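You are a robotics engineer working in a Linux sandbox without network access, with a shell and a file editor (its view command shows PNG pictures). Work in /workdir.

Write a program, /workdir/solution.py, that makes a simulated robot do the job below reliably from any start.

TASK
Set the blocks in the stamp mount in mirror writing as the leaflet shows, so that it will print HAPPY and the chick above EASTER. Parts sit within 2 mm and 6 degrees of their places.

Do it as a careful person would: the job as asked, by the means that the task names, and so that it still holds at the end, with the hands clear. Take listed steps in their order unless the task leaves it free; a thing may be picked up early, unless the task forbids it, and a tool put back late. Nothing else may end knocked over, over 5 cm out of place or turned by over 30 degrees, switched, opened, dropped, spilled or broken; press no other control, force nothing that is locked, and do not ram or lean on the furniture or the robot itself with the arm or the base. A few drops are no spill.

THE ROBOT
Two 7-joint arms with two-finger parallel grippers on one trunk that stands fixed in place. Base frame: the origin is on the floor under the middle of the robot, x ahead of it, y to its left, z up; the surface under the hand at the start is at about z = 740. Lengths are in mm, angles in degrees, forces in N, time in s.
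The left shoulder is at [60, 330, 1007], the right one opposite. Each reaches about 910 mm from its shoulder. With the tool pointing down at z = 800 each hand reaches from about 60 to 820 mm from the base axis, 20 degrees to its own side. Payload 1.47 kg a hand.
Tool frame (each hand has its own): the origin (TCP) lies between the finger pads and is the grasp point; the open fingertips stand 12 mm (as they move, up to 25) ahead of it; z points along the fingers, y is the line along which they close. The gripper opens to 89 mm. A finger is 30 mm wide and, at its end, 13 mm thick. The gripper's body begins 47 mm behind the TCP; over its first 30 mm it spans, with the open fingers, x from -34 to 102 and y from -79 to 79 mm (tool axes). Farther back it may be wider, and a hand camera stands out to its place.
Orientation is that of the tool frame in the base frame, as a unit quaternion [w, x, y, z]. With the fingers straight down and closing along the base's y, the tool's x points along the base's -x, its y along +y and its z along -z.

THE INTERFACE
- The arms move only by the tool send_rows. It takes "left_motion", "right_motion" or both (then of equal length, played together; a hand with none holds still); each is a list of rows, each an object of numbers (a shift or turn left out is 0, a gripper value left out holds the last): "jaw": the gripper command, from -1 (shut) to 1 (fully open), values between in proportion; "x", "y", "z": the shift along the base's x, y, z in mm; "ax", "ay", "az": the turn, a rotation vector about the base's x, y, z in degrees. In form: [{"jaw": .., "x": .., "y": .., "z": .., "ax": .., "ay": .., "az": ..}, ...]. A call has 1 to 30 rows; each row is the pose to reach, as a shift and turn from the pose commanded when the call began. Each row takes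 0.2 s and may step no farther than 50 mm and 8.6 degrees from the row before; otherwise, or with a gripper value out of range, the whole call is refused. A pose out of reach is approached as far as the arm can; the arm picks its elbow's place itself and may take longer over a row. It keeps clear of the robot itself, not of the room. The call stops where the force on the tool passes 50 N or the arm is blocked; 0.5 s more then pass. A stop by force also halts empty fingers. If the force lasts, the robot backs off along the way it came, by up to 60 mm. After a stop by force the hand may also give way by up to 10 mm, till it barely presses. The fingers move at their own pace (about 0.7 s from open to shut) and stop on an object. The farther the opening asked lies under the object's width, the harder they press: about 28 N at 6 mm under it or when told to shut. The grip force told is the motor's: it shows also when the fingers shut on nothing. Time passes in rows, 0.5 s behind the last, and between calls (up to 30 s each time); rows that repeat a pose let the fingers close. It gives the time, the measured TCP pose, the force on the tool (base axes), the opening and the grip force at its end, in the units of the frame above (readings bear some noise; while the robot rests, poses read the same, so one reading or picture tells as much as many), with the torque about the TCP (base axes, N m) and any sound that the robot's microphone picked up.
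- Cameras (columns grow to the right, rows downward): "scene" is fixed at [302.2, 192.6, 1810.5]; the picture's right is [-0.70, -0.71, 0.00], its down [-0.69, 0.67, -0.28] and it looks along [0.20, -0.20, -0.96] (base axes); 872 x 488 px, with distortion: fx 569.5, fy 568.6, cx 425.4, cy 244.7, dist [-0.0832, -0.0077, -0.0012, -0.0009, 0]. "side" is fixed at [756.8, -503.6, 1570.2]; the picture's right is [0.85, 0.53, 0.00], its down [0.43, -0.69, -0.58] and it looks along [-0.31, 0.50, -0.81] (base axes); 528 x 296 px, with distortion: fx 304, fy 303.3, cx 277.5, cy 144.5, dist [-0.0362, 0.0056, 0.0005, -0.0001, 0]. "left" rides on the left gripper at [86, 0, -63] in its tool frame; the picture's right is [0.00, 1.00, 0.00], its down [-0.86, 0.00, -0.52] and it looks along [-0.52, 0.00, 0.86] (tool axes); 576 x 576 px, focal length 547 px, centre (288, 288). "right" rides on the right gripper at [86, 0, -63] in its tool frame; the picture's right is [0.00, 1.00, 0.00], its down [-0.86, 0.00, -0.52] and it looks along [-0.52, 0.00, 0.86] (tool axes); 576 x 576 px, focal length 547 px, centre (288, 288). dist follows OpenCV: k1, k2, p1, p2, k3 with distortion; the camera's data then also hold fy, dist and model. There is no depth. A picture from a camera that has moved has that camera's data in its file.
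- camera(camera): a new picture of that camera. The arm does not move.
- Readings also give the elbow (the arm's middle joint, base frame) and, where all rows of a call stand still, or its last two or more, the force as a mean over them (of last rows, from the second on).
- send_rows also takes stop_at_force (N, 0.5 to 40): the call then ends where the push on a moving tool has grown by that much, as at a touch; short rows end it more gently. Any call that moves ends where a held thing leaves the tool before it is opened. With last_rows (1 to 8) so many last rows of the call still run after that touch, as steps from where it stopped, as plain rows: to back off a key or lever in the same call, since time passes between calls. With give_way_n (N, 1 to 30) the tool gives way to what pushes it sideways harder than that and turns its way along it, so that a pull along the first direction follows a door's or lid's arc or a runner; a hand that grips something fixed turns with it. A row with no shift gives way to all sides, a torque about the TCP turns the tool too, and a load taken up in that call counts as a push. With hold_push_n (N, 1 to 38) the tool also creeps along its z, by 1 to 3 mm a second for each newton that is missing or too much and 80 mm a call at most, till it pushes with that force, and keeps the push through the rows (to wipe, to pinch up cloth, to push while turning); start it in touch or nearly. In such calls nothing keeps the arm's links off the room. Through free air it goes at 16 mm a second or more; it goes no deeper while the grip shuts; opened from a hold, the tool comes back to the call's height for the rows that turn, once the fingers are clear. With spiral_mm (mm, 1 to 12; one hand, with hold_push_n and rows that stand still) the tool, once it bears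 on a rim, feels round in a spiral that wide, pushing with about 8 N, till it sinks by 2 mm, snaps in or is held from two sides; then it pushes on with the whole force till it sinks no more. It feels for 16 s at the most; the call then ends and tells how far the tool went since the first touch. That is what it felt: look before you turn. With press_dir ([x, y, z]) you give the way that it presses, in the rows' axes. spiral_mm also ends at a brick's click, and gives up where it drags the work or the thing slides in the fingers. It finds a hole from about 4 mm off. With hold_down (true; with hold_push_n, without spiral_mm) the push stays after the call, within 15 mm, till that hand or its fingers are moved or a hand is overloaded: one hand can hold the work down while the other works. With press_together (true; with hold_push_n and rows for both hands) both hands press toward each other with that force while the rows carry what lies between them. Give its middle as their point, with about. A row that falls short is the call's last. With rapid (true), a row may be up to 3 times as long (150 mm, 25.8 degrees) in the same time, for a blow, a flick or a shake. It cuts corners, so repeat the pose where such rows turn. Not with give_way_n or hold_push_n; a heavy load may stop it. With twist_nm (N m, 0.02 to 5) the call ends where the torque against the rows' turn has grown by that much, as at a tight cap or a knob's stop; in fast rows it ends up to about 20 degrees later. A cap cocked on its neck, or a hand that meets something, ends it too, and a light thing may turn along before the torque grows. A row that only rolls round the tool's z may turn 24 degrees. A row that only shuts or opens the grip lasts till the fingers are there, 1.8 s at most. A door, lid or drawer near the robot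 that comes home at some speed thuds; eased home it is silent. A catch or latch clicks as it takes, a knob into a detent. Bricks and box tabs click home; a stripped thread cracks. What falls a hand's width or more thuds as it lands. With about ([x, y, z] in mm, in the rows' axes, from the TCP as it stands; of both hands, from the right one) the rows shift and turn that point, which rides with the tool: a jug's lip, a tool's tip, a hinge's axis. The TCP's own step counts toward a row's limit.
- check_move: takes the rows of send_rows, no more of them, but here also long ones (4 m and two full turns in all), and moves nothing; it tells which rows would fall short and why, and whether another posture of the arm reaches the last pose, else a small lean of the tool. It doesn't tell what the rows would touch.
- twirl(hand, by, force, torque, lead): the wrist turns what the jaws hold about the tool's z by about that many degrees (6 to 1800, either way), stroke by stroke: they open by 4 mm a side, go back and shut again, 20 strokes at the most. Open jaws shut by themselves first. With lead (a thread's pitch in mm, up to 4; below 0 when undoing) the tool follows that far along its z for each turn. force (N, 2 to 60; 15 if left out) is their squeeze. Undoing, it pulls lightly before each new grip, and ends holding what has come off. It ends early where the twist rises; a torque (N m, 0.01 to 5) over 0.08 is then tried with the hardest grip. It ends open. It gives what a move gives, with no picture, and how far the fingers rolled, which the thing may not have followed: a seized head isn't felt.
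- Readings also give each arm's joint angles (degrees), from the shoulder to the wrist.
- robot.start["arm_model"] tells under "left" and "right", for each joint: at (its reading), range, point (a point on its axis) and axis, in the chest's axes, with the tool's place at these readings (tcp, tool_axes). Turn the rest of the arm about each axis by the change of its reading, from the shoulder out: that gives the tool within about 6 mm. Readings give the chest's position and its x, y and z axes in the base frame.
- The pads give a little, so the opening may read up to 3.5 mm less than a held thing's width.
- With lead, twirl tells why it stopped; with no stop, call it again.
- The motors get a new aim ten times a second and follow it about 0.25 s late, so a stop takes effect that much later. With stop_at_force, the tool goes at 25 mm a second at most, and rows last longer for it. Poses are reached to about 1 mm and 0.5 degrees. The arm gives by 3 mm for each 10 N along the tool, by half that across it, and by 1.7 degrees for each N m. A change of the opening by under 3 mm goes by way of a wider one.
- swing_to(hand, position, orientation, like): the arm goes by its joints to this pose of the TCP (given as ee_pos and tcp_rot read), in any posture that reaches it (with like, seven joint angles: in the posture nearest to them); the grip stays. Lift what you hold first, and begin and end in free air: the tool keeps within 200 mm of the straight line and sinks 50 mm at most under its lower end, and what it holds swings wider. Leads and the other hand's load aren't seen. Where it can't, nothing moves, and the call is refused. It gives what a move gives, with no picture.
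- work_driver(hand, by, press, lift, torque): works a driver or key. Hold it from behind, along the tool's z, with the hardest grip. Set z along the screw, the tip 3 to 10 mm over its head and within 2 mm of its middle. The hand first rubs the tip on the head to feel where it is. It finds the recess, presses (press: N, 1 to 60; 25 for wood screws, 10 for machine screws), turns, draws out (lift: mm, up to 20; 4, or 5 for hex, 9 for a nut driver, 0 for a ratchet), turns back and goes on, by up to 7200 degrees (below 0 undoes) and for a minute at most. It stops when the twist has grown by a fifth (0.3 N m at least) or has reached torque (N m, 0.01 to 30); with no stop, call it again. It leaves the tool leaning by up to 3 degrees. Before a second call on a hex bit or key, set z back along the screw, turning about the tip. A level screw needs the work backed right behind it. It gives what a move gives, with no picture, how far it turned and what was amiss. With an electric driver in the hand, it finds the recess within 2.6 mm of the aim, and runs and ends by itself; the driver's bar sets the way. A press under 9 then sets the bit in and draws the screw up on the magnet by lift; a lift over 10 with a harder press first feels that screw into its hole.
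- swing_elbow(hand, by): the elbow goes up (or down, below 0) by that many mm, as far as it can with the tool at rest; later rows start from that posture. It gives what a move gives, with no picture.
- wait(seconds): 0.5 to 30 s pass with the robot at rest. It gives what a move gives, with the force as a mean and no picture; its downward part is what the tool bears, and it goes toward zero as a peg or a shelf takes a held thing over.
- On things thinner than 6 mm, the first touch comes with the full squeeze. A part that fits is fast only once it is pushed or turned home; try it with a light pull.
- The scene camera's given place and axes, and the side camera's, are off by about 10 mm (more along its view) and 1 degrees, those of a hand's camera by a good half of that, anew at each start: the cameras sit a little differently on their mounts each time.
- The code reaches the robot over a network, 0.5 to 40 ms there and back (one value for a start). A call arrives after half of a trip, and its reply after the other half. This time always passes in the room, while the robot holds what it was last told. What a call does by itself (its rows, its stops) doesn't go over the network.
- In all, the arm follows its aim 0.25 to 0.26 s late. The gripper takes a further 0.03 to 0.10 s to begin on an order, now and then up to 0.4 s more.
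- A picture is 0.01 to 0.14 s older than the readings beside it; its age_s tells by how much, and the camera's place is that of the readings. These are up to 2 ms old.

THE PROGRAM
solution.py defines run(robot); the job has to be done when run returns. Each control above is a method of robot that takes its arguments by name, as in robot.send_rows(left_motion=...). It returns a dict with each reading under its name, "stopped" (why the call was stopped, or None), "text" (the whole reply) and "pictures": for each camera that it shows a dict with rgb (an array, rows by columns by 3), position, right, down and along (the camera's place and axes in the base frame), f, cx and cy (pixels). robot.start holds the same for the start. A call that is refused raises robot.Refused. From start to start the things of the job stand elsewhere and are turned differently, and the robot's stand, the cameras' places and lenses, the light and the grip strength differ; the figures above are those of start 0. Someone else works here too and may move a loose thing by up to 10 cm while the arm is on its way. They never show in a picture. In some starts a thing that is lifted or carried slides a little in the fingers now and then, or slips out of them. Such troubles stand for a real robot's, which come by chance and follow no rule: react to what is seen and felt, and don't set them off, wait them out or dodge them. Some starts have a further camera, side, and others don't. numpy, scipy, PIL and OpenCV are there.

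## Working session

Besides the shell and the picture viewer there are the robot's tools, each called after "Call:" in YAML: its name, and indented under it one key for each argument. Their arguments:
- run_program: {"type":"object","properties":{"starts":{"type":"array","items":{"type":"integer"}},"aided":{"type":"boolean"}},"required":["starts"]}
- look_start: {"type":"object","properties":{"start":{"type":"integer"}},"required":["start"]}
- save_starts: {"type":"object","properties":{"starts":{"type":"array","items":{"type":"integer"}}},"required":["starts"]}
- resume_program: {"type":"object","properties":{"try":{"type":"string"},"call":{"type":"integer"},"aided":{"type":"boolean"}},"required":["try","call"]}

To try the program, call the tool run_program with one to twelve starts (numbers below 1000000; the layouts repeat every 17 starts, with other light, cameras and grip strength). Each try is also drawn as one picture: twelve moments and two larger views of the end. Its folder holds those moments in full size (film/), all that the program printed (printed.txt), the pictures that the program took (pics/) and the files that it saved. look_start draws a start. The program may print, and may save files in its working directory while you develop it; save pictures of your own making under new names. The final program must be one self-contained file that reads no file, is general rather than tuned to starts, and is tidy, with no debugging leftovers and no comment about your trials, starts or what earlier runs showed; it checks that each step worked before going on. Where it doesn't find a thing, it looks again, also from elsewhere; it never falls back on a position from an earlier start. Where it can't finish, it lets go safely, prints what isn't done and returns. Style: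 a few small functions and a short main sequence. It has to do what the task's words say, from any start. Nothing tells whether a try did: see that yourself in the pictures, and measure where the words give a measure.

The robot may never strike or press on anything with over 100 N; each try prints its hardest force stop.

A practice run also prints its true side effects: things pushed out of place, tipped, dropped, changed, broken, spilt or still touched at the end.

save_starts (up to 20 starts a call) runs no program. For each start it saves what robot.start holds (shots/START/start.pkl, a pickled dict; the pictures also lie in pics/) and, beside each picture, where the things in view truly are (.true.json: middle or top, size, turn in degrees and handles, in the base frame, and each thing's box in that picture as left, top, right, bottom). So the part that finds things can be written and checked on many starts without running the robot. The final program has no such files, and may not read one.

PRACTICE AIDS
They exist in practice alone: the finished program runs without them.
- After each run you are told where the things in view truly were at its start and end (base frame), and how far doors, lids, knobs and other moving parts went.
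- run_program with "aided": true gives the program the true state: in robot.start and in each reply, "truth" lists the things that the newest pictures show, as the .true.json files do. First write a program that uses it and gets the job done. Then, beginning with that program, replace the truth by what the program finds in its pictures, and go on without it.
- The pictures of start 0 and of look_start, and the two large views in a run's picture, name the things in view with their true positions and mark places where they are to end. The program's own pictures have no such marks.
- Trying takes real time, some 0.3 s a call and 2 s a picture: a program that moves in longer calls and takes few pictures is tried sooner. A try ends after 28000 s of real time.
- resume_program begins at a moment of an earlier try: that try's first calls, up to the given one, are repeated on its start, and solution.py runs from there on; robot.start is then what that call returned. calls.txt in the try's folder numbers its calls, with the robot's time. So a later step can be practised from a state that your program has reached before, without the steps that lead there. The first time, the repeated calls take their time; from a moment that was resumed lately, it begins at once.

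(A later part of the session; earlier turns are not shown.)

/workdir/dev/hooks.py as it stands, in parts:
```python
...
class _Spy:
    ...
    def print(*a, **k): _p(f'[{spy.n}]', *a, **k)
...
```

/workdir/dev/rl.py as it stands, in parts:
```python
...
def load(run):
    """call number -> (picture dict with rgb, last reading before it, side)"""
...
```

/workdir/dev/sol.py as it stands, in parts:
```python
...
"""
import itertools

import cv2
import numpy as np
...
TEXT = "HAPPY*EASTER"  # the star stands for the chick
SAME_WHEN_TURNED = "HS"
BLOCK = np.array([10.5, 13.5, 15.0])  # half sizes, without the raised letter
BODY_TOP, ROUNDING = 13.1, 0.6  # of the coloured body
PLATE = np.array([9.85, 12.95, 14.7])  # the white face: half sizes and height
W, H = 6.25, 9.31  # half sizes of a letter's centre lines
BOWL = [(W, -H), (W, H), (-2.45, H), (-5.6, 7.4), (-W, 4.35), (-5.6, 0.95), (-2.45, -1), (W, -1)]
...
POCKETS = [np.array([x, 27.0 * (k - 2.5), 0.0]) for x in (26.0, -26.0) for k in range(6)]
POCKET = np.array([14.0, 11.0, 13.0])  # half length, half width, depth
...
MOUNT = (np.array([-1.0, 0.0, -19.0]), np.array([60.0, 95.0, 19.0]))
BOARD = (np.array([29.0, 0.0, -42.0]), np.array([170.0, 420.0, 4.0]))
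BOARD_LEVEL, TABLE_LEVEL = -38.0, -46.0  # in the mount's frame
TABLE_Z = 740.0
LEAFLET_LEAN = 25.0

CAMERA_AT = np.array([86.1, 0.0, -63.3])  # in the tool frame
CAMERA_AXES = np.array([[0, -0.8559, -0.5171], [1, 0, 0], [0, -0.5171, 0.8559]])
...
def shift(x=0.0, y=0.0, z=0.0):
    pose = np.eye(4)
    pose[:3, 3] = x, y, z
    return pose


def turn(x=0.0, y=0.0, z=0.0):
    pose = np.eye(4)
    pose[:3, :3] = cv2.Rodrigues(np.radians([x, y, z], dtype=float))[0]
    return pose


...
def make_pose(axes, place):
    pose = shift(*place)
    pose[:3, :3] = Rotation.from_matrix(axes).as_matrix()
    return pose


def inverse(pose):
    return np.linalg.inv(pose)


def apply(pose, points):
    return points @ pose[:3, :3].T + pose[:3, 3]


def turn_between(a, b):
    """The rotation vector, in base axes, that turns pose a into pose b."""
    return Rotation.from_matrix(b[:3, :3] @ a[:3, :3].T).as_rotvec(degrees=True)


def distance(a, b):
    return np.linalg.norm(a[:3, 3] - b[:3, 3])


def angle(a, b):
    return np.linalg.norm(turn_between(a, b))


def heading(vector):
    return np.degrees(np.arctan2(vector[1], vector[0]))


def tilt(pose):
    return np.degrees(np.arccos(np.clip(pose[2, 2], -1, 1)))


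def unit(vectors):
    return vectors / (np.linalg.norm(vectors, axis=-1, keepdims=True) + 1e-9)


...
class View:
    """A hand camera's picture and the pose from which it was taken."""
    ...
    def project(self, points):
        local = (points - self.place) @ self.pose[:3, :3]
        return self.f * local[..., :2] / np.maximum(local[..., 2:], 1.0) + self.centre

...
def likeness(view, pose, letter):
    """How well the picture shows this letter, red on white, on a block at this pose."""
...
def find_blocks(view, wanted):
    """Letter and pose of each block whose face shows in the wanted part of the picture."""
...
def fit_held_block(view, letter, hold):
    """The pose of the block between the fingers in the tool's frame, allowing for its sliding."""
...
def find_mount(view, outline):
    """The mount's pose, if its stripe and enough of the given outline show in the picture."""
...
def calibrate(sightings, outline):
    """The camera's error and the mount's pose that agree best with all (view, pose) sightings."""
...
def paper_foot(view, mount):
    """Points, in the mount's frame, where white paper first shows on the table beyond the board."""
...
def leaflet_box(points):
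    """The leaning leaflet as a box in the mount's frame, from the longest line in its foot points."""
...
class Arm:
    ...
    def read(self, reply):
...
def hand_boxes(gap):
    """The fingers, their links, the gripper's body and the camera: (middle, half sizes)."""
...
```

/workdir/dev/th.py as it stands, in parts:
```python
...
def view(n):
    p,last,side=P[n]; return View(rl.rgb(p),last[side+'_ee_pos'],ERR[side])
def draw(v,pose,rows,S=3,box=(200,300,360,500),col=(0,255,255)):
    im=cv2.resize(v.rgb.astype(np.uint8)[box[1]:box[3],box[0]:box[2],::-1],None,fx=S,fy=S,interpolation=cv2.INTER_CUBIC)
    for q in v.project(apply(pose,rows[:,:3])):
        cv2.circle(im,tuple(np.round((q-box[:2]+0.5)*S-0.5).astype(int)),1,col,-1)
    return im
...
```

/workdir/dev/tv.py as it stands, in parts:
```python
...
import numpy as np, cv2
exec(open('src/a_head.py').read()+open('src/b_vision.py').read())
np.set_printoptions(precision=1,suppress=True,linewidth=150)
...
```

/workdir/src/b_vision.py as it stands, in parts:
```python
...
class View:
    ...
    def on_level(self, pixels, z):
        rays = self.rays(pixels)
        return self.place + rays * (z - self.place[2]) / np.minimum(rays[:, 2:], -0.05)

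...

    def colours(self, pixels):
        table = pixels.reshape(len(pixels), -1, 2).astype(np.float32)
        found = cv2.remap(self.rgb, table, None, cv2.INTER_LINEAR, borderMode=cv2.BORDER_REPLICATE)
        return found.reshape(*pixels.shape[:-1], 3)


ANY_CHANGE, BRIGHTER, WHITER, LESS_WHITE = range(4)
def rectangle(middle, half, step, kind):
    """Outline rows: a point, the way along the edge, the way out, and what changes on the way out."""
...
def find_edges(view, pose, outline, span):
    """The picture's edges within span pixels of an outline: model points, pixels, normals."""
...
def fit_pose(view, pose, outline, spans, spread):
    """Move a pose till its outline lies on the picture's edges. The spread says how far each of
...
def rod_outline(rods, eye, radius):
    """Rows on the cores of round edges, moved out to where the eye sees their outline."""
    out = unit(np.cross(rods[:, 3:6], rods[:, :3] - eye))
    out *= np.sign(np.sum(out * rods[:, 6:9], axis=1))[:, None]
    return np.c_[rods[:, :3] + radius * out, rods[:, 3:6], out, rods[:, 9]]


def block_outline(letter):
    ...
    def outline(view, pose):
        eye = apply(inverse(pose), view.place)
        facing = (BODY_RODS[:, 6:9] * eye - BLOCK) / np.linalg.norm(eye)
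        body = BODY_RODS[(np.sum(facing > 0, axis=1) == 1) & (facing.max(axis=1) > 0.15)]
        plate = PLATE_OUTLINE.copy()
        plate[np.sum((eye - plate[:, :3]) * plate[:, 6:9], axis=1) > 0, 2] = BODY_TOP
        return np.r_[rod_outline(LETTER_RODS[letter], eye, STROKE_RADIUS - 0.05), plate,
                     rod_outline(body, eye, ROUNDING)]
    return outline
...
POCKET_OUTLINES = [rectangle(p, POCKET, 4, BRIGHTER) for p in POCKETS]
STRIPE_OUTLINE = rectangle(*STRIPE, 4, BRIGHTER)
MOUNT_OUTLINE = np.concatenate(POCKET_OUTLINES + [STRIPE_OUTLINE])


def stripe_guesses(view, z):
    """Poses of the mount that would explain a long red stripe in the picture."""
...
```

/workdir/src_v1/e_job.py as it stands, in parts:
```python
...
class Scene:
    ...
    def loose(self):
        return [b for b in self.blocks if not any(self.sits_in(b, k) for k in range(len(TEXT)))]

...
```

```bash
cd /workdir; python3 - <<'EOF'
h=open('src/a_head.py').read()
h=h.replace("PLATE = np.array([9.85, 12.95, 14.7])","PLATE = np.array([9.8, 12.87, 14.65])").replace("W, H = 6.25, 9.31","W, H = 6.22, 9.25")
h=h.replace('''def distance(a, b):''','''def between(a, b, share):
    return make_pose((turn(*share * turn_between(a, b)) @ a)[:3, :3], (a + share * (b - a))[:3, 3])


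def distance(a, b):''')
open('src/a_head.py','w').write(h)
v=open('src/b_vision.py').read()
v=v.replace("rod_outline(body, eye, ROUNDING)]","rod_outline(body, eye, ROUNDING - 0.08)]")
v=v.replace('''    def colours(self, pixels):''','''    def sees(self, points, boxes):
        """Which points are not hidden behind any of the boxes."""
        free = np.ones(len(points), bool)
        for pose, half in boxes:
            eye, ends = apply(inverse(pose), self.place), apply(inverse(pose), points)
            a, b = ((side * half - eye) / (ends - eye + 1e-9) for side in (-1, 1))
            enters, leaves = np.minimum(a, b).max(axis=1), np.maximum(a, b).min(axis=1)
            free &= (enters > leaves) | (enters < 0) | (enters > 1)
        return free

    def colours(self, pixels):''')
v=v.replace('''MOUNT_OUTLINE = np.concatenate(POCKET_OUTLINES + [STRIPE_OUTLINE])
''','''MOUNT_OUTLINE = np.concatenate(POCKET_OUTLINES + [STRIPE_OUTLINE])
RIM_OUTLINE = rectangle(MOUNT[0] * [1, 1, 0], MOUNT[1], 4, ANY_CHANGE)
RIM_OUTLINE = RIM_OUTLINE[np.any(abs(RIM_OUTLINE[:, :2]) < MOUNT[1][:2] - 12, axis=1)]
''')
open('src/b_vision.py','w').write(v)
EOF
cat src/a_head.py src/b_vision.py src/c_arm.py src/d_plan.py > dev/sol.py
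cat > dev/th4.py <<'EOF'
from th import *
M=shift(501.03,25.25,785.7)@turn(.07,.13,.25)
ims=[]
for n in (8,10,12,14,16,25,27,29,31,33,50,62,78):
    v=view(n); m,s=fit_pose(v,M,lambda*_:MOUNT_OUTLINE[v.sees(apply(M,MOUNT_OUTLINE[:,:3]),[(v.tool@p,h+2) for p,h in hand_boxes(89 if n<40 else 27)]+([(v.tool@shift(z=29),BLOCK[[0,1,2]]+2)] if n>40 else []))],(4,2,1.5),[1,1,1,.1,.1,.3])
    R=RIM_OUTLINE[v.sees(apply(M,RIM_OUTLINE[:,:3]),[(v.tool@p,h+2) for p,h in hand_boxes(89 if n<40 else 27)])]
    out=[]
    for o in ([1,0,0],[-1,0,0],[0,1,0],[0,-1,0]):
        r=R[R[:,6:9]@o>0.5]
        if len(r)<3: out.append('   -   '); continue
        e=find_edges(v,m,r,5)
        if len(e[0])<3: out.append('   -   '); continue
        q=apply(inverse(m),v.on_level(e[1],m[2,3]+0*m[2,3]))-e[0]
        front=(apply(inverse(m),v.place)-r[0,:3])@o>0
        out.append(f'{np.median(q@o):+.2f}{"F" if front else "b"} {np.std(q@o):.2f}')
    print(n,round(s,2),m[:3,3],*out,sep=' | ')
    ims.append(draw(v,m,R,S=1,box=(0,0,576,576)))
cv2.imwrite('v/h.png',np.vstack([np.hstack([ims[i] for i in r]) for r in ((0,3,4),(7,10,12))]))
EOF
python3 dev/th4.py; python3 dev/th2.py
```

```text
8 | 1.0 | [501.03  25.41 785.93] | +0.14b 0.11 | +0.05F 0.11 | -0.12b 0.02 | -0.21b 0.04
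10 | 1.0 | [500.94  25.26 785.33] | +0.06b 0.03 | -0.11b 0.02 | +0.01b 0.60 | -0.09b 0.05
12 | 1.0 | [500.89  25.3  785.59] | +0.09b 0.12 | -0.51F 0.41 | -0.09F 0.27 | +0.15b 0.11
14 | 1.0 | [500.72  25.18 785.43] | +0.04b 0.05 | -0.16b 0.06 | -0.10F 0.05 | -0.03b 0.05
16 | 1.0 | [501.25  25.07 785.6 ] | -0.07F 0.08 | +0.00b 0.15 | -0.09b 0.05 | -0.13b 0.04
25 | 1.0 | [501.09  25.34 785.9 ] | +0.31b 0.15 | +0.22F 0.34 | +0.21b 0.03 | -0.02b 0.06
27 | 1.0 | [501.05  25.16 785.58] | +0.27b 0.07 | +0.04b 0.04 | +0.36b 0.05 | +0.07b 0.08
29 | 0.98 | [501.15  25.22 785.66] | +0.46b 0.13 | -0.39F 0.57 | +0.56b 0.12 | -0.03F 0.52
31 | 0.96 | [500.91  25.02 785.82] | +0.33b 0.04 | +0.02b 0.06 | +0.69b 0.08 | +0.13F 0.47
33 | 0.98 | [500.91  25.41 785.52] | +0.08F 0.08 | +0.16b 0.17 | +0.16b 0.06 | +0.22b 0.04
50 | 0.98 | [500.36  25.58 786.17] | +0.13b 0.05 |    -    |    -    | -0.09b 0.39
62 | 1.0 | [500.42  25.48 786.18] | +0.15b 0.02 | -0.32b 0.01 |    -    | -0.12b 1.08
78 | 0.99 | [500.57  25.44 786.26] | +0.16b 0.03 | -0.30b 0.04 |    -    | +1.12b 0.78
50 H 0.77 other 0.76 [-1.95 -0.52 28.05] [-0.28  0.75 -0.24] 0.86 0.39
62 A 0.7 other 0.38 [-1.03 -0.51 27.74] [-0.46  0.72 -0.04] 0.9 0.38
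78 P 0.76 other 0.49 [ 0.21 -0.49 28.35] [ 0.46  1.16 -0.35] 0.87 0.43
80 P 0.78 other 0.3 [ 0.34 -0.44 28.22] [ 0.28  1.17 -0.25] 0.87 0.5
100 P 0.87 other 0.56 [ 0.13 -0.48 33.06] [ 0.04  0.09 -0.12] 0.94 0.45
111 Y 0.84 other 0.54 [-1.58 -0.23 26.92] [-0.62  0.35 -0.04] 0.95 0.41
131 * 0.73 other 0.63 [-0.53 -0.2  27.88] [0.07 2.4  0.13] 0.84 0.45
153 E 0.86 other 0.69 [-0.25 -0.2  28.87] [-0.13 -0.41  0.14] 0.86 0.46
155 E 0.81 other 0.52 [-0.48 -0.22 28.96] [-0.19 -0.67  0.14] 0.87 0.39
199 S 0.86 other 0.85 [-0.39 -0.18 27.87] [ 0.12  0.15 -0.2 ] 0.91 0.44
219 T 0.8 other 0.66 [-0.2  -0.54 29.59] [-0.05  1.95 -0.17] 0.83 0.54
221 T 0.81 other 0.68 [ 0.31 -0.45 28.99] [ 0.03  0.53 -0.19] 0.89 0.51
237 E 0.73 other 0.59 [ 1.05 -0.25 30.18] [-0.05  0.54 -0.06] 0.86 0.38
```

View /workdir/v/h.png

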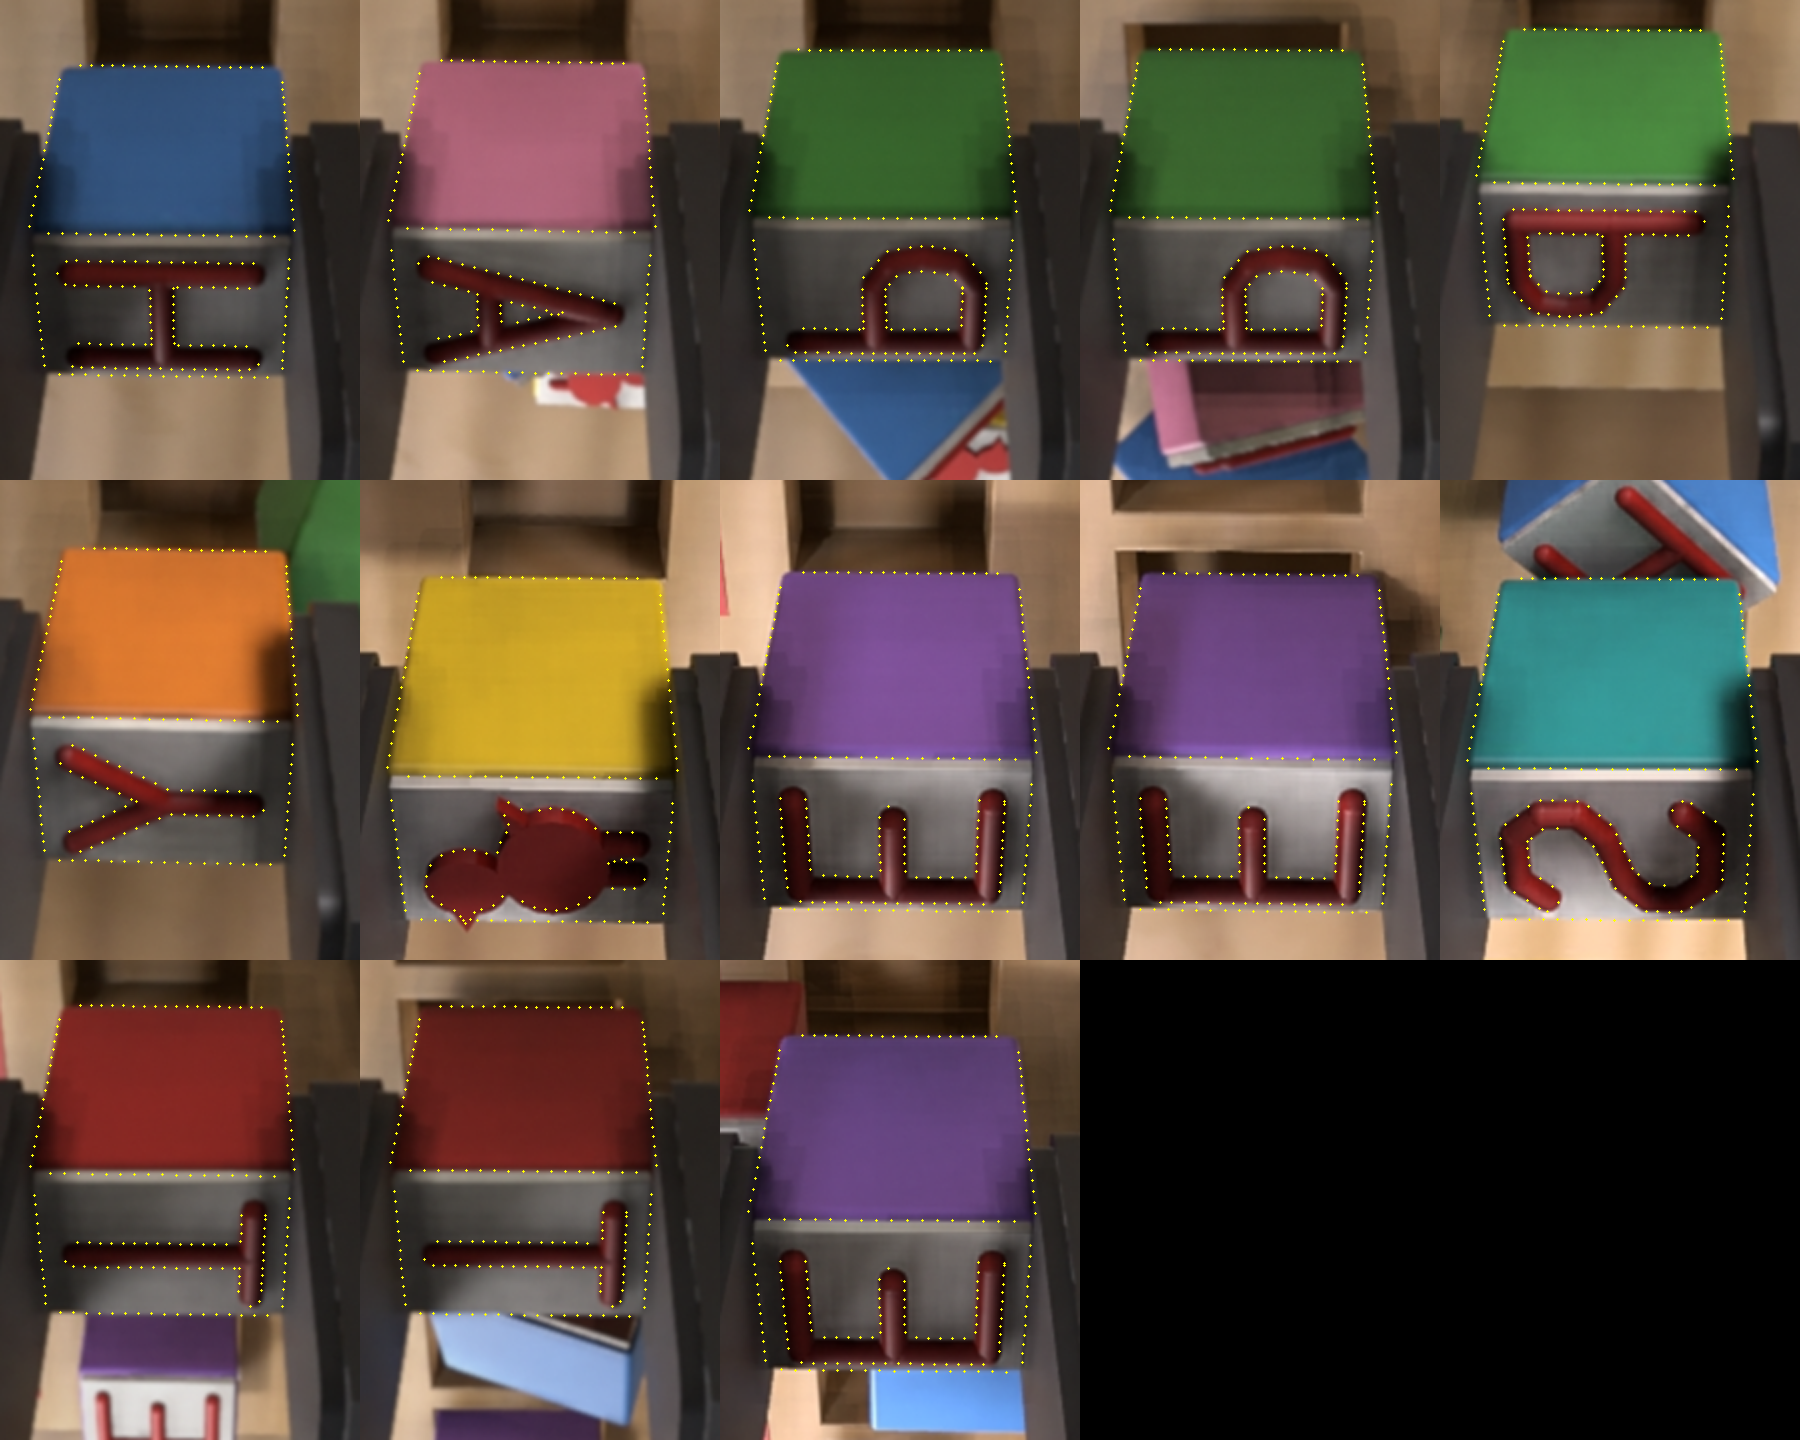

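```bash
cd /workdir; cat > src/c_arm.py <<'EOF'


# ---------------------------------------------------------------- the arms

class Trouble(Exception):
    """A step did not work as planned; the scene has to be looked at again."""


def tool_down(yaw, lean=0.0):
    """Fingers down; at yaw 0 the camera is on the robot's side, and a lean raises it."""
    return turn(z=yaw) @ turn(y=180 + lean)


def tool_yaw(pose):
    return heading(pose[:3, 1]) - 90


def finger_length(gap):
    """How far the fingertips stand ahead of the TCP."""
    return np.interp(gap, [0, 18, 27, 36, 44, 67, 89], [24.3, 25.3, 25.1, 24.7, 23.8, 19.4, 12])


def hand_boxes(gap):
    """The gripper's body, the wrist, the camera, the fingers and their links: (pose, half sizes)."""
    tip = finger_length(gap)
    boxes = [([0, 0, -70], [34, 79, 28]), ([-10, 0, -175], [52, 55, 105]), ([86, 0, -66], [17, 15, 19])]
    for side in (-1, 1):
        boxes.append(([0, side * (gap / 2 + 6.5), tip - 19], [15, 6.5, 19]))
        boxes.append(([0, side * (gap / 2 + 17), tip - 54], [15, 17, 16]))
    return [(shift(*middle), np.array(half, float)) for middle, half in boxes]


def clearance(pose, boxes, obstacles):
    """The least gap between boxes that ride on a pose and the obstacles; below 0 they overlap."""
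    if not obstacles:
        return np.inf
    a, a_half = (np.array(part) for part in zip(*boxes))
    b, b_half = (np.array(part) for part in zip(*obstacles))
    seen = np.linalg.inv(pose @ a)[:, None] @ b
    axes, place = seen[..., :3, :3], seen[..., :3, 3]
    along_a = abs(place) - a_half[:, None] - np.einsum("abij,bj->abi", abs(axes), b_half)
    along_b = (abs(np.einsum("abi,abij->abj", place, axes)) - b_half
               - np.einsum("abij,ai->abj", abs(axes), a_half))
    return np.maximum(along_a.max(axis=2), along_b.max(axis=2)).min()


class Arm:
    def __init__(self, robot, side):
        self.robot, self.side = robot, side
        self.sign = 1 if side == "left" else -1
        self.shoulder = np.array(robot.start["chest position"]) + [60, 330 * self.sign, 0]
        self.camera_error = np.r_[np.zeros(6), 0.3]
        self.keep_off = []  # tall things that the hand must go round
        self.load = None
        self.read(robot.start)
        self.aim = self.pose  # the commanded pose, about which the measured one scatters

    def read(self, reply):
        w, x, y, z = reply[f"{self.side}_tcp_rot"]
        axes = Rotation.from_quat([x, y, z, w]).as_matrix()
        self.pose = make_pose(axes, reply[f"{self.side}_ee_pos"])
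        self.gap = reply[f"{self.side}_finger_gap"]
        self.joints = np.array(reply[f"{self.side}_joint angles"])
        self.reply = reply  #D

    def look(self):
        picture = self.robot.camera(camera=self.side)["pictures"][self.side]
        return View(picture, self.pose[:3, 3], self.camera_error)

    def bearing(self, place):
        return heading(place - self.shoulder)

    def winding(self, pose):
        """The wrist's turn, 0 to 360; at either end the camera points at the shoulder."""
        return (tool_yaw(pose) - self.bearing(pose[:3, 3])) % 360

    def spare_reach(self, pose):
        along = pose[:3, 2]
        way = pose[:3, 3] - 247 * along - self.shoulder
        return 649 - np.linalg.norm(way - 76 * unit(way - along * (way @ along)))

    def can_reach(self, pose):
        return self.spare_reach(pose) > 8 and 12 < self.winding(pose) < 348

    def within_reach(self, pose):
        """The pose, drawn towards the shoulder as far as the arm's length and tall things demand."""
        way, boxes = unit((self.shoulder - pose[:3, 3]) * [1, 1, 0]), hand_boxes(70)
        for _ in range(100):
            if self.spare_reach(pose) > 12 and clearance(pose, boxes, self.keep_off) > 6:
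                break
            pose = shift(*3 * way) @ pose
        return pose

    def send(self, poses, gap=None, **options):
        """Play one row for each pose; gives the reason if the call was stopped."""
        steps = [np.r_[pose[:3, 3] - self.aim[:3, 3], turn_between(self.aim, pose)] for pose in poses]
        rows = [dict(zip(("x", "y", "z", "ax", "ay", "az"), map(float, step))) for step in steps]
        if gap is not None:
            rows[0]["jaw"] = float(np.clip(gap / 44.5 - 1, -1, 1))
        reply = self.robot.send_rows(**{f"{self.side}_motion": rows}, **options)
        self.read(reply)
        arrived = not reply["stopped"] and self.is_at(poses[-1], 4)
        self.aim = between(poses[-1], self.pose, 0.3) if arrived else self.pose
        if self.load and self.gap < self.load.grasp.width - 5:
            letter, self.load = self.load.letter, None
            raise Trouble(f"{letter} slipped out of the fingers")
        return reply["stopped"]

    def is_at(self, pose, tolerance):
        return distance(self.pose, pose) < tolerance and angle(self.pose, pose) < tolerance / 2

    def open_to(self, gap):
        self.send([self.aim] * 3, gap)

    def path_to(self, target, pace):
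        """Poses along the straight line to a target, turning the way that the wrist allows."""
        start = self.aim
        wound = self.winding(start)
        wound += 360 * np.round((180 + self.sign * self.joints[6] - wound) / 360)
        yaw = self.winding(target) - wound + self.bearing(target[:3, 3]) - self.bearing(start[:3, 3])
        unturned = make_pose((turn(z=-yaw) @ target)[:3, :3], target[:3, 3])
        count = int(max(distance(start, target) / pace, (abs(yaw) + angle(start, unturned)) / 7.5)) + 1
        path = [between(start, unturned, t) for t in np.arange(1, count + 1) / count]
        return [make_pose((turn(z=yaw * k / count) @ pose)[:3, :3], pose[:3, 3])
                for k, pose in enumerate(path, 1)]

    def follow(self, path, gap=None):
        for first in range(0, len(path), 22):
            part = path[first:first + 22]
            stopped = self.send(part, gap)
            if stopped or not self.is_at(part[-1], 8):
                raise Trouble(f"the {self.side} hand did not get to its goal: {stopped or 'fell short'}")

    def move(self, target, gap=None):
        """Go straight to a pose through free air."""
        self.follow(self.path_to(target, 25), gap)

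    def feel(self, target, force=4):
        """Go slowly towards a pose till something is touched; gives the way that is left."""
        self.send(self.path_to(target, max(4, distance(self.aim, target) / 20)), stop_at_force=force)
        return distance(self.pose, target)

    def rise(self, z):
        if self.pose[2, 3] < z - 4:
            self.move(self.within_reach(shift(z=z - self.aim[2, 3]) @ self.aim))

    def travel(self, target, z, gap=None):
        """Go to a pose without coming lower than z on the way there."""
        self.rise(z)
        above = shift(z=max(z - target[2, 3], 0)) @ target
        self.follow([self.within_reach(pose) for pose in self.path_to(above, 30)], gap)
        if distance(self.aim, target) > 3:
            self.move(target)

    def park(self):
        """Go up and aside, and take the plain posture with the elbow up."""
        home = shift(310, 450 * self.sign, TABLE_Z + 240) @ tool_down(100 * self.sign)
        if distance(self.pose, home) > 10:
            wound = np.clip(180 + self.sign * self.joints[6], 30, 330)
            self.travel(shift(*home[:3, 3]) @ tool_down(wound + self.bearing(home[:3, 3])), TABLE_Z + 160)
            x, y, z, w = Rotation.from_matrix(home[:3, :3]).as_quat()
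            like = [-self.sign * self.bearing(home[:3, 3]), -45, 0, 150, 0, 75,
                    self.sign * (self.winding(home) - 180)]
            self.read(self.robot.swing_to(hand=self.side, position=home[:3, 3].tolist(),
                                          orientation=[w, x, y, z], like=list(map(float, like))))
            self.aim = self.pose
EOF
cat > src/d_scene.py <<'EOF'


# ---------------------------------------------------------------- what is known of the scene

class Block:
    def __init__(self, letter, pose, reach):
        self.letter, self.pose, self.reach = letter, pose, reach  # reach: from how far it was seen


def block_box(pose):
    return pose @ shift(z=0.7), BLOCK + [0, 0, 0.7]


class Scene:
    def __init__(self):
        self.mount = None
        self.leaflet = None
        self.filled = set()  # pockets seen to hold their block
        self.loose = []  # the other blocks that have been seen
        self.lost_at = None  # where the latest block went missing

    def level(self, height):
        """The base z of a height in the mount's frame."""
        return self.mount[2, 3] + height

    def seats(self, k):
        """The poses in which a block sits rightly in pocket k."""
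        seat = self.mount @ shift(*POCKETS[k]) @ shift(z=BLOCK[2] - POCKET[2])
        return [seat @ turn(z=yaw) for yaw in ((-90, 90) if TEXT[k] in SAME_WHEN_TURNED else (-90,))]

    def missing(self):
        """The letters of the blocks whose place is not known."""
        known = Counter(b.letter for b in self.loose) + Counter(TEXT[k] for k in self.filled)
        return list((Counter(TEXT) - known).elements())

    def block_boxes(self, but=None):
        poses = [b.pose for b in self.loose if b is not but] + [self.seats(k)[0] for k in self.filled]
        return [block_box(pose) for pose in poses]

    def obstacles(self, but=None):
        ground = [(self.mount @ shift(*middle), half) for middle, half in (TABLE, BOARD, MOUNT)]
        return ground + self.block_boxes(but) + ([self.leaflet] if self.leaflet else [])

    def on_leaflet(self, view, pixels):
        """Whether a pixel shows the leaflet, clear of any block that stands before it."""
        if self.leaflet is None:
            return False
        pose, half = self.leaflet
        local = apply(inverse(pose), view.on_level(pixels, self.level(TABLE_LEVEL + 38)))[0]
        return local[0] > -half[0] and abs(local[1]) < 1.6 * half[1]

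    def rest_on_ground(self, view, pose):
        """Slide an upright block along the line of sight onto the level on which it must stand."""
        reach = np.linalg.norm(pose[:3, 3] - view.place)
        place = apply(inverse(self.mount), pose[:3, 3])
        if np.all(abs(place - MOUNT[0])[:2] < MOUNT[1][:2]):
            levels = [0.0, -POCKET[2]]
        elif np.all(abs(place - BOARD[0])[:2] < BOARD[1][:2] - 12):
            levels = [BOARD_LEVEL]
        else:
            levels = [BOARD_LEVEL, TABLE_LEVEL]
        z = min((self.level(h) + BLOCK[2] for h in levels), key=lambda h: abs(h - pose[2, 3]))
        if tilt(pose) > reach / 40 or abs(z - pose[2, 3]) > (reach / 70) ** 2:
            return pose
        face = view.project(apply(pose, PLATE[None] * [0, 0, 1]))
        return shift(*view.on_level(face, z + PLATE[2])[0] - [0, 0, PLATE[2]]) @ turn(z=heading(pose[:3, 0]))

    def observe(self, view):
        """Note the blocks in a picture; gives the loose ones among them."""
        seen = []
        for letter, pose in find_blocks(view, lambda pixels: not self.on_leaflet(view, pixels)):
            pose = self.rest_on_ground(view, pose)
            seen.append(self.note(Block(letter, pose, np.linalg.norm(pose[:3, 3] - view.place)), seen))
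        return [block for block in seen if block in self.loose]

    def note(self, block, fresh=()):
        """Put a sighting in the place of older ones, unless a much closer one agrees with it."""
        for old in [b for b in self.loose if distance(b.pose, block.pose) < 19]:
            self.loose.remove(old)
            if (old.letter == block.letter and old.reach < 0.8 * block.reach
                    and distance(old.pose, block.pose) < 0.025 * block.reach):
                block = old
        k = min(range(len(TEXT)), key=lambda k: distance(self.seats(k)[0], block.pose))
        sits = block.letter == TEXT[k] and any(
            distance(block.pose, seat) < 4 and angle(block.pose, seat) < 6 for seat in self.seats(k))
        if sits and block.reach < CLOSE:
            self.filled.add(k)
        elif k in self.filled and distance(self.seats(k)[0], block.pose) < 19:
            if block.reach < CLOSE:
                self.filled.remove(k)
                self.loose.append(block)
        else:
            self.loose.append(block)
        twins = [b for b in self.loose if b.letter == block.letter]
        if len(twins) + sum(TEXT[i] == block.letter for i in self.filled) > TEXT.count(block.letter):
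            self.loose.remove(min(twins, key=lambda b: (b is block, b in fresh, distance(b.pose, block.pose))))
        return block

    def lose(self, block):
        self.loose = [b for b in self.loose if b is not block]
        self.lost_at = block.pose[:3, 3]

    def mount_outline(self):
        pockets = [outline for k, outline in enumerate(POCKET_OUTLINES) if k not in self.filled]
        return np.concatenate(pockets + [STRIPE_OUTLINE, RIM_OUTLINE])

    def fit_mount(self, view, boxes):
        """The mount's pose as a close picture shows it between the blocks and these other boxes."""
        outline, boxes = self.mount_outline(), [(p, half + 2) for p, half in boxes + self.block_boxes()]
        outline = outline[view.sees(apply(self.mount, outline[:, :3]), boxes)]
        best = (None, 0.5)
        for x, y in sorted(itertools.product((0, -3, 3, -6, 6), repeat=2), key=np.linalg.norm):
            fit = fit_pose(view, self.mount @ shift(x, y), lambda *_: outline, (8, 4, 2, 1.5),
                           [2, 2, 0.3, 0.05, 0.05, 0.5])
            best = max(best, fit, key=lambda fit: fit[1])
            if best[1] > 0.8:
                break
        print("   mount", None if best[0] is None else (best[0] - self.mount)[:3, 3], round(best[1], 2), None if best[0] is None else turn_between(self.mount, best[0]))  #D
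        return best[0]

    def move_mount(self, pose):
        """Take over a new place of the mount, keeping its height."""
        yaw = heading(pose[:3, 0]) - heading(self.mount[:3, 0])
        self.mount = make_pose((turn(z=yaw) @ self.mount)[:3, :3], [*pose[:2, 3], self.mount[2, 3]])
EOF
cat > src/e_plan.py <<'EOF'


# ---------------------------------------------------------------- choosing grasps and places

class Grasp:
    """A way to hold a block, from one of its sides; the fingertips stop short of its middle."""

    def __init__(self, side, lean, offset, short, play):
        self.width = 2 * abs(side[:3, 1] @ BLOCK)
        self.opening = self.width + 2 * play
        self.tool = (side @ turn(y=lean) @ shift(offset, 0, short) @ tool_down(0)
                     @ shift(z=-finger_length(self.width)))
        self.fits_mount = side[2, 2] > 0.5 and abs(side[1, 1]) > 0.5 and lean == 0
        self.cost = 0.15 * abs(offset) + 0.8 * (5 - play) + 0.5 * abs(short - 3) + 0.1 * abs(lean)
        # how the block can be set down with its face the most upward; it rocks onto a side from 15 degrees
        rests = [(turn(y=np.clip(lean + roll, -30, 45) - lean) @ side.T, turn(y=roll) @ side.T)
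                 for roll in (0, -90, 90) if -45 <= lean + roll <= 60]
        self.release, self.rest = min(rests, key=lambda rest: round(tilt(rest[1])))
        self.detour = 12 + 0.2 * tilt(self.rest)


SIDES = [make_pose(axes, (0, 0, 0)) for axes in Rotation.create_group("O").as_matrix()]
GRASPS = sorted((Grasp(*choice) for choice in itertools.product(
    SIDES, (0, -15, 15, -30, 30, 45), (0, -3, 3, -6, 6, -9, 9), (3, 6, 0), (5, 3.5, 2.5))),
    key=lambda grasp: grasp.cost)
Plan = namedtuple("Plan", "cost arm grasp seat")
Load = namedtuple("Load", "letter grasp hold")


def strain(arm, pose):
    """A cost that grows near the ends of the arm's reach and of the wrist's turn."""
    if not arm.can_reach(pose):
        return np.inf
    return 0.1 * max(abs(arm.winding(pose) - 180) - 135, 0) + 0.1 * max(30 - arm.spare_reach(pose), 0)


def tightness(poses, gap, obstacles):
    """A cost that grows as the room round the hand gets scarce."""
    room = min(clearance(pose, hand_boxes(gap), obstacles) for pose in poses)
    return np.inf if room < 0.8 else 1.2 * max(4.5 - room, 0) ** 2


def plan_grasp(arms, scene, block, k, grasps=GRASPS):
    """The cheapest way to bring a block nearer to pocket k; with no seat, it is set down first."""
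    best, obstacles = Plan(np.inf, None, None, None), scene.obstacles(but=block)
    for grasp in grasps:
        pose = block.pose @ grasp.tool
        if grasp.cost > best.cost:
            break
        if tilt(pose) < 130:
            continue
        for arm in arms:
            cost = grasp.cost + strain(arm, pose) + 0.002 * (500 - arm.sign * pose[1, 3])
            options = [Plan(cost + grasp.detour, arm, grasp, None)]
            for seat in scene.seats(k) if grasp.fits_mount and k is not None else []:
                room = tightness([seat @ grasp.tool], grasp.width, obstacles)
                options.append(Plan(cost + strain(arm, seat @ grasp.tool) + 0.3 * room, arm, grasp, seat))
            plan = min(options, key=lambda plan: plan.cost)
            if plan.cost < best.cost:
                room = tightness([pose, pose @ shift(z=-30)], grasp.opening, obstacles)
                best = min(best, plan._replace(cost=plan.cost + room), key=lambda plan: plan.cost)
    return best


def free_spot(arms, arm, scene, k):
    """Where on the board this hand can set its block down, so that it is easily taken on to pocket k."""
    letter, grasp, _ = arm.load
    obstacles, choices = scene.obstacles(), []
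    for x, y in itertools.product(range(-110, 161, 30), range(-360, 361, 30)):
        spot = scene.mount @ shift(x, y, BOARD_LEVEL + abs(grasp.rest[2, :3] @ BLOCK))
        room = clearance(spot @ shift(z=60), [(np.eye(4), np.array([1, 1, 60]))], obstacles[2:])
        for yaw in range(0, 360, 30) if room > 42 else []:
            pose = spot @ turn(z=yaw) @ grasp.release @ grasp.tool
            choices.append((0.005 * distance(spot, arm.pose) + 0.1 * max(70 - room, 0) + strain(arm, pose)
                            + 0.003 * angle(arm.pose, pose), spot @ turn(z=yaw), pose))
    best, plain = (np.inf, None), [g for g in GRASPS if g.opening - g.width == 10 and g.cost < 5.5]
    for count, (cost, spot, pose) in enumerate(sorted(choices, key=lambda choice: choice[0])):
        if cost > best[0] or (count > 60 and best[1] is not None):
            break
        cost += tightness([pose], grasp.width + 10, obstacles)
        if cost < best[0]:
            cost += min(plan_grasp(arms, scene, Block(letter, spot @ grasp.rest, 0), k, plain).cost, 100)
            best = min(best, (cost, spot), key=lambda choice: choice[0])
    if best[1] is None:
        raise Trouble(f"there is no room to set {letter} down")
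    return best[1]
EOF
rm src/d_plan.py src/e_job.py
cat > src/f_job.py <<'EOF'


# ---------------------------------------------------------------- looking

def use(arm, arms):
    """The arm, once the other one is out of its way."""
    for other in arms:
        if other is not arm:
            other.park()
    return arm


def nearest_arm(arms, point):
    return use(min(arms, key=lambda arm: np.linalg.norm(arm.shoulder - point)), arms)


def look_at(arm, point, swing, reach, lean=0.0):
    """A picture of a point; swing takes the camera from the shoulder's side towards the other arm."""
    pose = shift(*point)
    for _ in range(4):
        axes = tool_down(arm.bearing(pose[:3, 3]) + arm.sign * swing, lean)
        camera = axes @ make_pose(CAMERA_AXES, CAMERA_AT)
        pose = arm.within_reach(shift(*point - camera[:3, 3] - reach * camera[:3, 2]) @ axes)
    arm.travel(pose, TABLE_Z + 130, gap=89)
    return arm.look()


def search_mount(arm, outline):
    for y, x in itertools.product((0, 150, -130, 320), (480, 340, 600)):
        mount = find_mount(look_at(arm, np.array([x, y * arm.sign, TABLE_Z]), 35, 480), outline)
        if mount is not None:
            return mount
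    raise Trouble("the mount is nowhere to be seen")


def calibrate_camera(arm, scene):
    """Look at the mount from all round; this gives the camera's true place and the mount's."""
    sightings = []
    for swing, lean, aside in ((40, 0, 0), (90, 22, 35), (90, -15, -35), (150, 0, 0), (215, 0, 0)):
        view = look_at(arm, apply(scene.mount, np.array([aside, 0.0, 0.0])), swing, 240, lean)
        pose = find_mount(view, MOUNT_OUTLINE)
        if pose is not None:
            sightings.append((view, pose))
    if len(sightings) < 4:
        raise Trouble("the mount is not seen well enough")
    error, mount, misfit = calibrate(sightings, MOUNT_OUTLINE)
    print("calibrated", arm.side, error, mount[:3, 3], turn_between(np.eye(4), mount), round(misfit, 2), len(sightings))  #D
    if misfit > 1.0:
        raise Trouble("the views of the mount disagree")
    arm.camera_error, scene.mount = error, mount


def survey(arms, scene):
    """Find the mount, the leaflet and the blocks."""
    views = []
    for arm in arms:
        arm.park()
    scene.mount = search_mount(arms[0], MOUNT_OUTLINE)
    for arm in arms:
        calibrate_camera(use(arm, arms), scene)
        views += [look_at(arm, apply(scene.mount, np.array([0, y * arm.sign, BOARD_LEVEL])), 30, 440)
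                  for y in (100, 320)]
    box = leaflet_box(np.concatenate([paper_foot(view, scene.mount) for view in views]))
    if box is not None:
        scene.leaflet = (scene.mount @ box[0], box[1])
        for arm in arms:
            arm.keep_off = [scene.leaflet]
    for view in views:
        scene.observe(view)
    print("leaflet", scene.leaflet and scene.leaflet[0][:3, 3], "missing", scene.missing())  #D


def search_blocks(arms, scene):
    """Look round the place where a block went missing, then over the table, till all are known."""
    spots = []
    if scene.lost_at is not None:
        point = np.array([*scene.lost_at[:2], scene.level(BOARD_LEVEL + 25)])
        spots += [(point, swing, 270, 0) for swing in (90, 270, 180, 20)]
        spots += [(point, swing, 270, -20) for swing in (45, 135, 225, 315)]
    for swing, x, y in itertools.product((30, 100, 260), (70, -90), (-330, -110, 110, 330)):
        spots.append((apply(scene.mount, np.array([x, y, BOARD_LEVEL])), swing, 380, 0))
    for point, swing, reach, lean in spots:
        if not scene.missing():
            return
        scene.observe(look_at(nearest_arm(arms, point), point, swing, reach, lean))
        print("   search", point, swing, scene.missing())  #D


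def check_mount(arms, scene):
    """Look the finished stamp over; a pocket stays filled only if its block is seen in it again."""
    expected, confirmed = set(scene.filled), set()
    for swing, y in itertools.product((90, 270, 30), (-40, 40)):
        if expected <= confirmed:
            break
        point = apply(scene.mount, np.array([0, y, 15.0]))
        view = look_at(nearest_arm(arms, scene.mount[:3, 3]), point, swing, 220)
        scene.filled = expected
        follow_mount(arms, scene, view)
        scene.filled = confirmed
        scene.observe(view)
    print("   check", sorted(confirmed))  #D


def follow_mount(arms, scene, view):
    mount = scene.fit_mount(view, [(view.tool @ pose, half) for pose, half in hand_boxes(89)])
    if mount is not None:
        scene.move_mount(mount)


# ---------------------------------------------------------------- handling a block

def carry_height(scene):
    """The TCP's height at which a held block passes over the blocks in the mount."""
    return scene.level(74)


def approach(arms, scene, block, k):
    """Hover over a block till a close look bears out the plan for it; gives both."""
    plan = None
    for _ in range(6):
        looked, plan = plan, plan_grasp(arms, scene, block, k)
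        if plan.arm is None:
            raise Trouble(f"there is no room to take hold of {block.letter}")
        hover = plan.arm.within_reach(block.pose @ plan.grasp.tool @ shift(z=-66))
        if looked and plan.arm.is_at(hover, 20):
            return block, plan
        use(plan.arm, arms).travel(hover, carry_height(scene), gap=70)
        same = [b for b in scene.observe(plan.arm.look()) if b.letter == block.letter]
        if not same:
            scene.lose(block)
            raise Trouble(f"{block.letter} is not where it was")
        found = min(same, key=lambda b: distance(b.pose, block.pose))
        if block in scene.loose and block is not found:
            scene.lose(block)
        block = found
    raise Trouble(f"there is no steady view of {block.letter}")


def pick(arm, scene, block, grasp):
    """Take hold of a block and lift it."""
    pose = block.pose @ grasp.tool
    arm.move(pose @ shift(z=-24), gap=grasp.opening)
    if arm.feel(pose) > 4:
        raise Trouble(f"the fingers met something on the way to {block.letter}")
    arm.open_to(grasp.width - 8)
    print("   grip", arm.gap, arm.pose[:3, 3] - pose[:3, 3])  #D
    scene.lose(block)
    if not -4 < arm.gap - grasp.width < 3:
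        raise Trouble(f"{block.letter} is not between the fingers")
    hold = inverse(arm.pose) @ block.pose
    hold[1, 3] = 0
    arm.load = Load(block.letter, grasp, hold)
    arm.rise(max(carry_height(scene), arm.pose[2, 3] + 30))


def let_go(arm, scene, play):
    """Open the fingers a little and draw them back from the block."""
    width, arm.load = arm.load.grasp.width, None
    arm.open_to(width + 2 * play)
    arm.move(arm.aim @ shift(z=-22))
    arm.rise(carry_height(scene))


def line_up(arm, scene, place):
    """From a new picture, the tool's pose that has the held block just over its pocket."""
    view = arm.look()
    hold, support = fit_held_block(view, arm.load.letter, arm.load.hold)
    print("   hold", hold[:3, 3], "slid", (hold - arm.load.hold)[:3, 3], turn_between(arm.load.hold, hold), round(support, 2), round(likeness(view, view.tool @ hold, arm.load.letter), 2))  #D
    if support < 0.55 or likeness(view, view.tool @ hold, arm.load.letter) < 0.6:
        raise Trouble(f"{arm.load.letter} is not held as it should be")
    arm.load = arm.load._replace(hold=hold)
    boxes = [(view.tool @ pose, half) for pose, half in hand_boxes(arm.gap) + [block_box(hold)]]
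    mount = scene.fit_mount(view, boxes)
    if mount is None:
        raise Trouble("the mount is not where it was")
    if distance(mount @ place, scene.mount @ place) > 1.5:
        scene.move_mount(mount)
    seated = mount @ place @ inverse(hold)
    if tilt(seated) < 168 or clearance(seated, hand_boxes(arm.gap), scene.obstacles()) < -1:
        raise Trouble(f"{arm.load.letter} has slid too far in the fingers")
    return shift(z=POCKET[2] + 2) @ seated


def insert(arm, scene, k, seat):
    """Lower the held block into pocket k, trying anew whenever it lands on the rim."""
    place = inverse(scene.mount) @ seat
    above = seat @ inverse(arm.load.hold)
    arm.travel(shift(z=carry_height(scene) - above[2, 3]) @ above, carry_height(scene))
    over = line_up(arm, scene, place)
    if arm.feel(over) > 4:
        raise Trouble(f"something lies on pocket {k + 1}")
    for attempt in range(6):
        if attempt % 2 == 0:
            over = line_up(arm, scene, place)
        arm.move(over)
        before = (arm.pose - over)[:3, 3]  #D
        if attempt < 5:
            arm.feel(shift(z=-POCKET[2] - 5) @ over)
        else:
            arm.send([arm.aim] * 4, hold_push_n=6, spiral_mm=3)
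        print("   insert", attempt, before, (arm.pose - over)[:3, 3])  #D
        if over[2, 3] - arm.pose[2, 3] > 8:
            break
        arm.move(shift(z=3) @ arm.aim)
    else:
        raise Trouble(f"{arm.load.letter} does not go into its pocket")
    let_go(arm, scene, 3.5)
    scene.observe(arm.look())


def set_down(arms, arm, scene, k):
    """Put the held block on a free part of the board."""
    letter, grasp, hold = arm.load
    spot = free_spot(arms, arm, scene, k)
    target = spot @ grasp.release @ inverse(hold)
    print("   set down", spot[:3, 3], heading(spot[:3, 0]), tilt(grasp.rest), tilt(target))  #D
    arm.travel(shift(z=30) @ target, carry_height(scene))
    arm.feel(shift(z=-6) @ target, force=3)
    scene.note(Block(letter, spot @ grasp.rest, CLOSE))
    let_go(arm, scene, 5)


# ---------------------------------------------------------------- the job

def next_block(arms, scene, k):
    """The block to handle for pocket k, and the pocket it is meant for (None: it is in the way)."""
    column = [(shift(z=30), BLOCK + [2, 14, 30])]
    for block in scene.loose:
        if clearance(scene.seats(k)[0], column, [block_box(block.pose)]) < 0:
            return block, k if block.letter == TEXT[k] else None
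    blocks = [b for b in scene.loose if b.letter == TEXT[k]]
    if not blocks:
        raise Trouble(f"no block {TEXT[k]} has been found")
    cost, block = min(((plan_grasp(arms, scene, b, k).cost, b) for b in blocks), key=lambda c: c[0])
    if cost == np.inf:
        for other in sorted(scene.loose, key=lambda b: distance(b.pose, block.pose))[1:]:
            if distance(other.pose, block.pose) < 70 and plan_grasp(arms, scene, other, None).arm:
                return other, None
    return block, k


def advance(arms, scene, k):
    """Handle one block on the way to filling pocket k."""
    block, k = next_block(arms, scene, k)
    block, plan = approach(arms, scene, block, k)
    print(block.letter, k, plan.arm.side, block.pose[:3, 3], round(heading(block.pose[:3, 0])), round(tilt(block.pose)), "cost", round(plan.cost, 1), round(plan.grasp.cost, 1), "direct", plan.seat is not None, plan.arm.joints)  #D
    pick(plan.arm, scene, block, plan.grasp)
    try:
        if plan.seat is None:
            set_down(arms, plan.arm, scene, k)
        else:
            insert(plan.arm, scene, k, plan.seat)
    finally:
        scene.lost_at = plan.arm.pose[:3, 3]


def back_off(arms, scene):
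    """After trouble: get the hands clear and empty."""
    for arm in arms:
        if arm.load is None and arm.pose[2, 3] < carry_height(scene) - 10:
            arm.open_to(max(arm.gap + 4, 32))
        arm.rise(carry_height(scene))
        if arm.load:
            set_down(arms, arm, scene, None)


def fill_mount(robot, arms, scene):
    tries, searched = Counter(), []
    while True:
        todo = [k for k in range(len(TEXT)) if k not in scene.filled and tries[k] < 10]
        try:
            back_off(arms, scene)
            if set(scene.missing()) - set(searched):
                search_blocks(arms, scene)
                searched = scene.missing()
            elif todo:
                tries[todo[0]] += 1
                advance(arms, scene, todo[0])
            else:
                before = set(scene.filled)
                check_mount(arms, scene)
                if scene.filled >= before:
                    return
        except (Trouble, robot.Refused) as trouble:
            print(f"Trying again, as {trouble}.")
            tries["troubles"] += 1
            if tries["troubles"] > 40:
                return


def run(robot):
    arms, scene = [Arm(robot, "right"), Arm(robot, "left")], Scene()
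    survey(arms, scene)
    fill_mount(robot, arms, scene)
    for arm in arms:
        arm.park()
    left = [f"{TEXT[k]} (pocket {k + 1})" for k in range(len(TEXT)) if k not in scene.filled]
    print("Not set: " + ", ".join(left) if left else "All twelve blocks are set.")
EOF
python3 - <<'EOF'
h=open('src/a_head.py').read()
h=h.replace("import itertools\n","import itertools\nfrom collections import Counter, namedtuple\n")
h=h.replace("BOARD_LEVEL, TABLE_LEVEL","TABLE = (np.array([0.0, 0.0, -96.0]), np.array([2000.0, 2000.0, 50.0]))\nBOARD_LEVEL, TABLE_LEVEL")
h=h.replace("LEAFLET_LEAN = 25.0\n","LEAFLET_LEAN = 25.0\nCLOSE = 300.0  # from within this distance, a picture tells whether a block is in its pocket\n")
open('src/a_head.py','w').write(h)
EOF
cat > mk.sh <<'EOF'
cat src/[a-z]_*.py > dev/sol.py; if [ "$1" = final ]; then grep -v '#D$' dev/sol.py > solution.py; else cat dev/sol.py dev/hooks.py > solution.py; fi; python3 -m py_compile solution.py
EOF
sh mk.sh; cd dev; time python3 -c "import sol; print(len(sol.GRASPS))"
```

```text
9072
real	0m2.876s
user	0m2.699s
sys	0m0.177s
```

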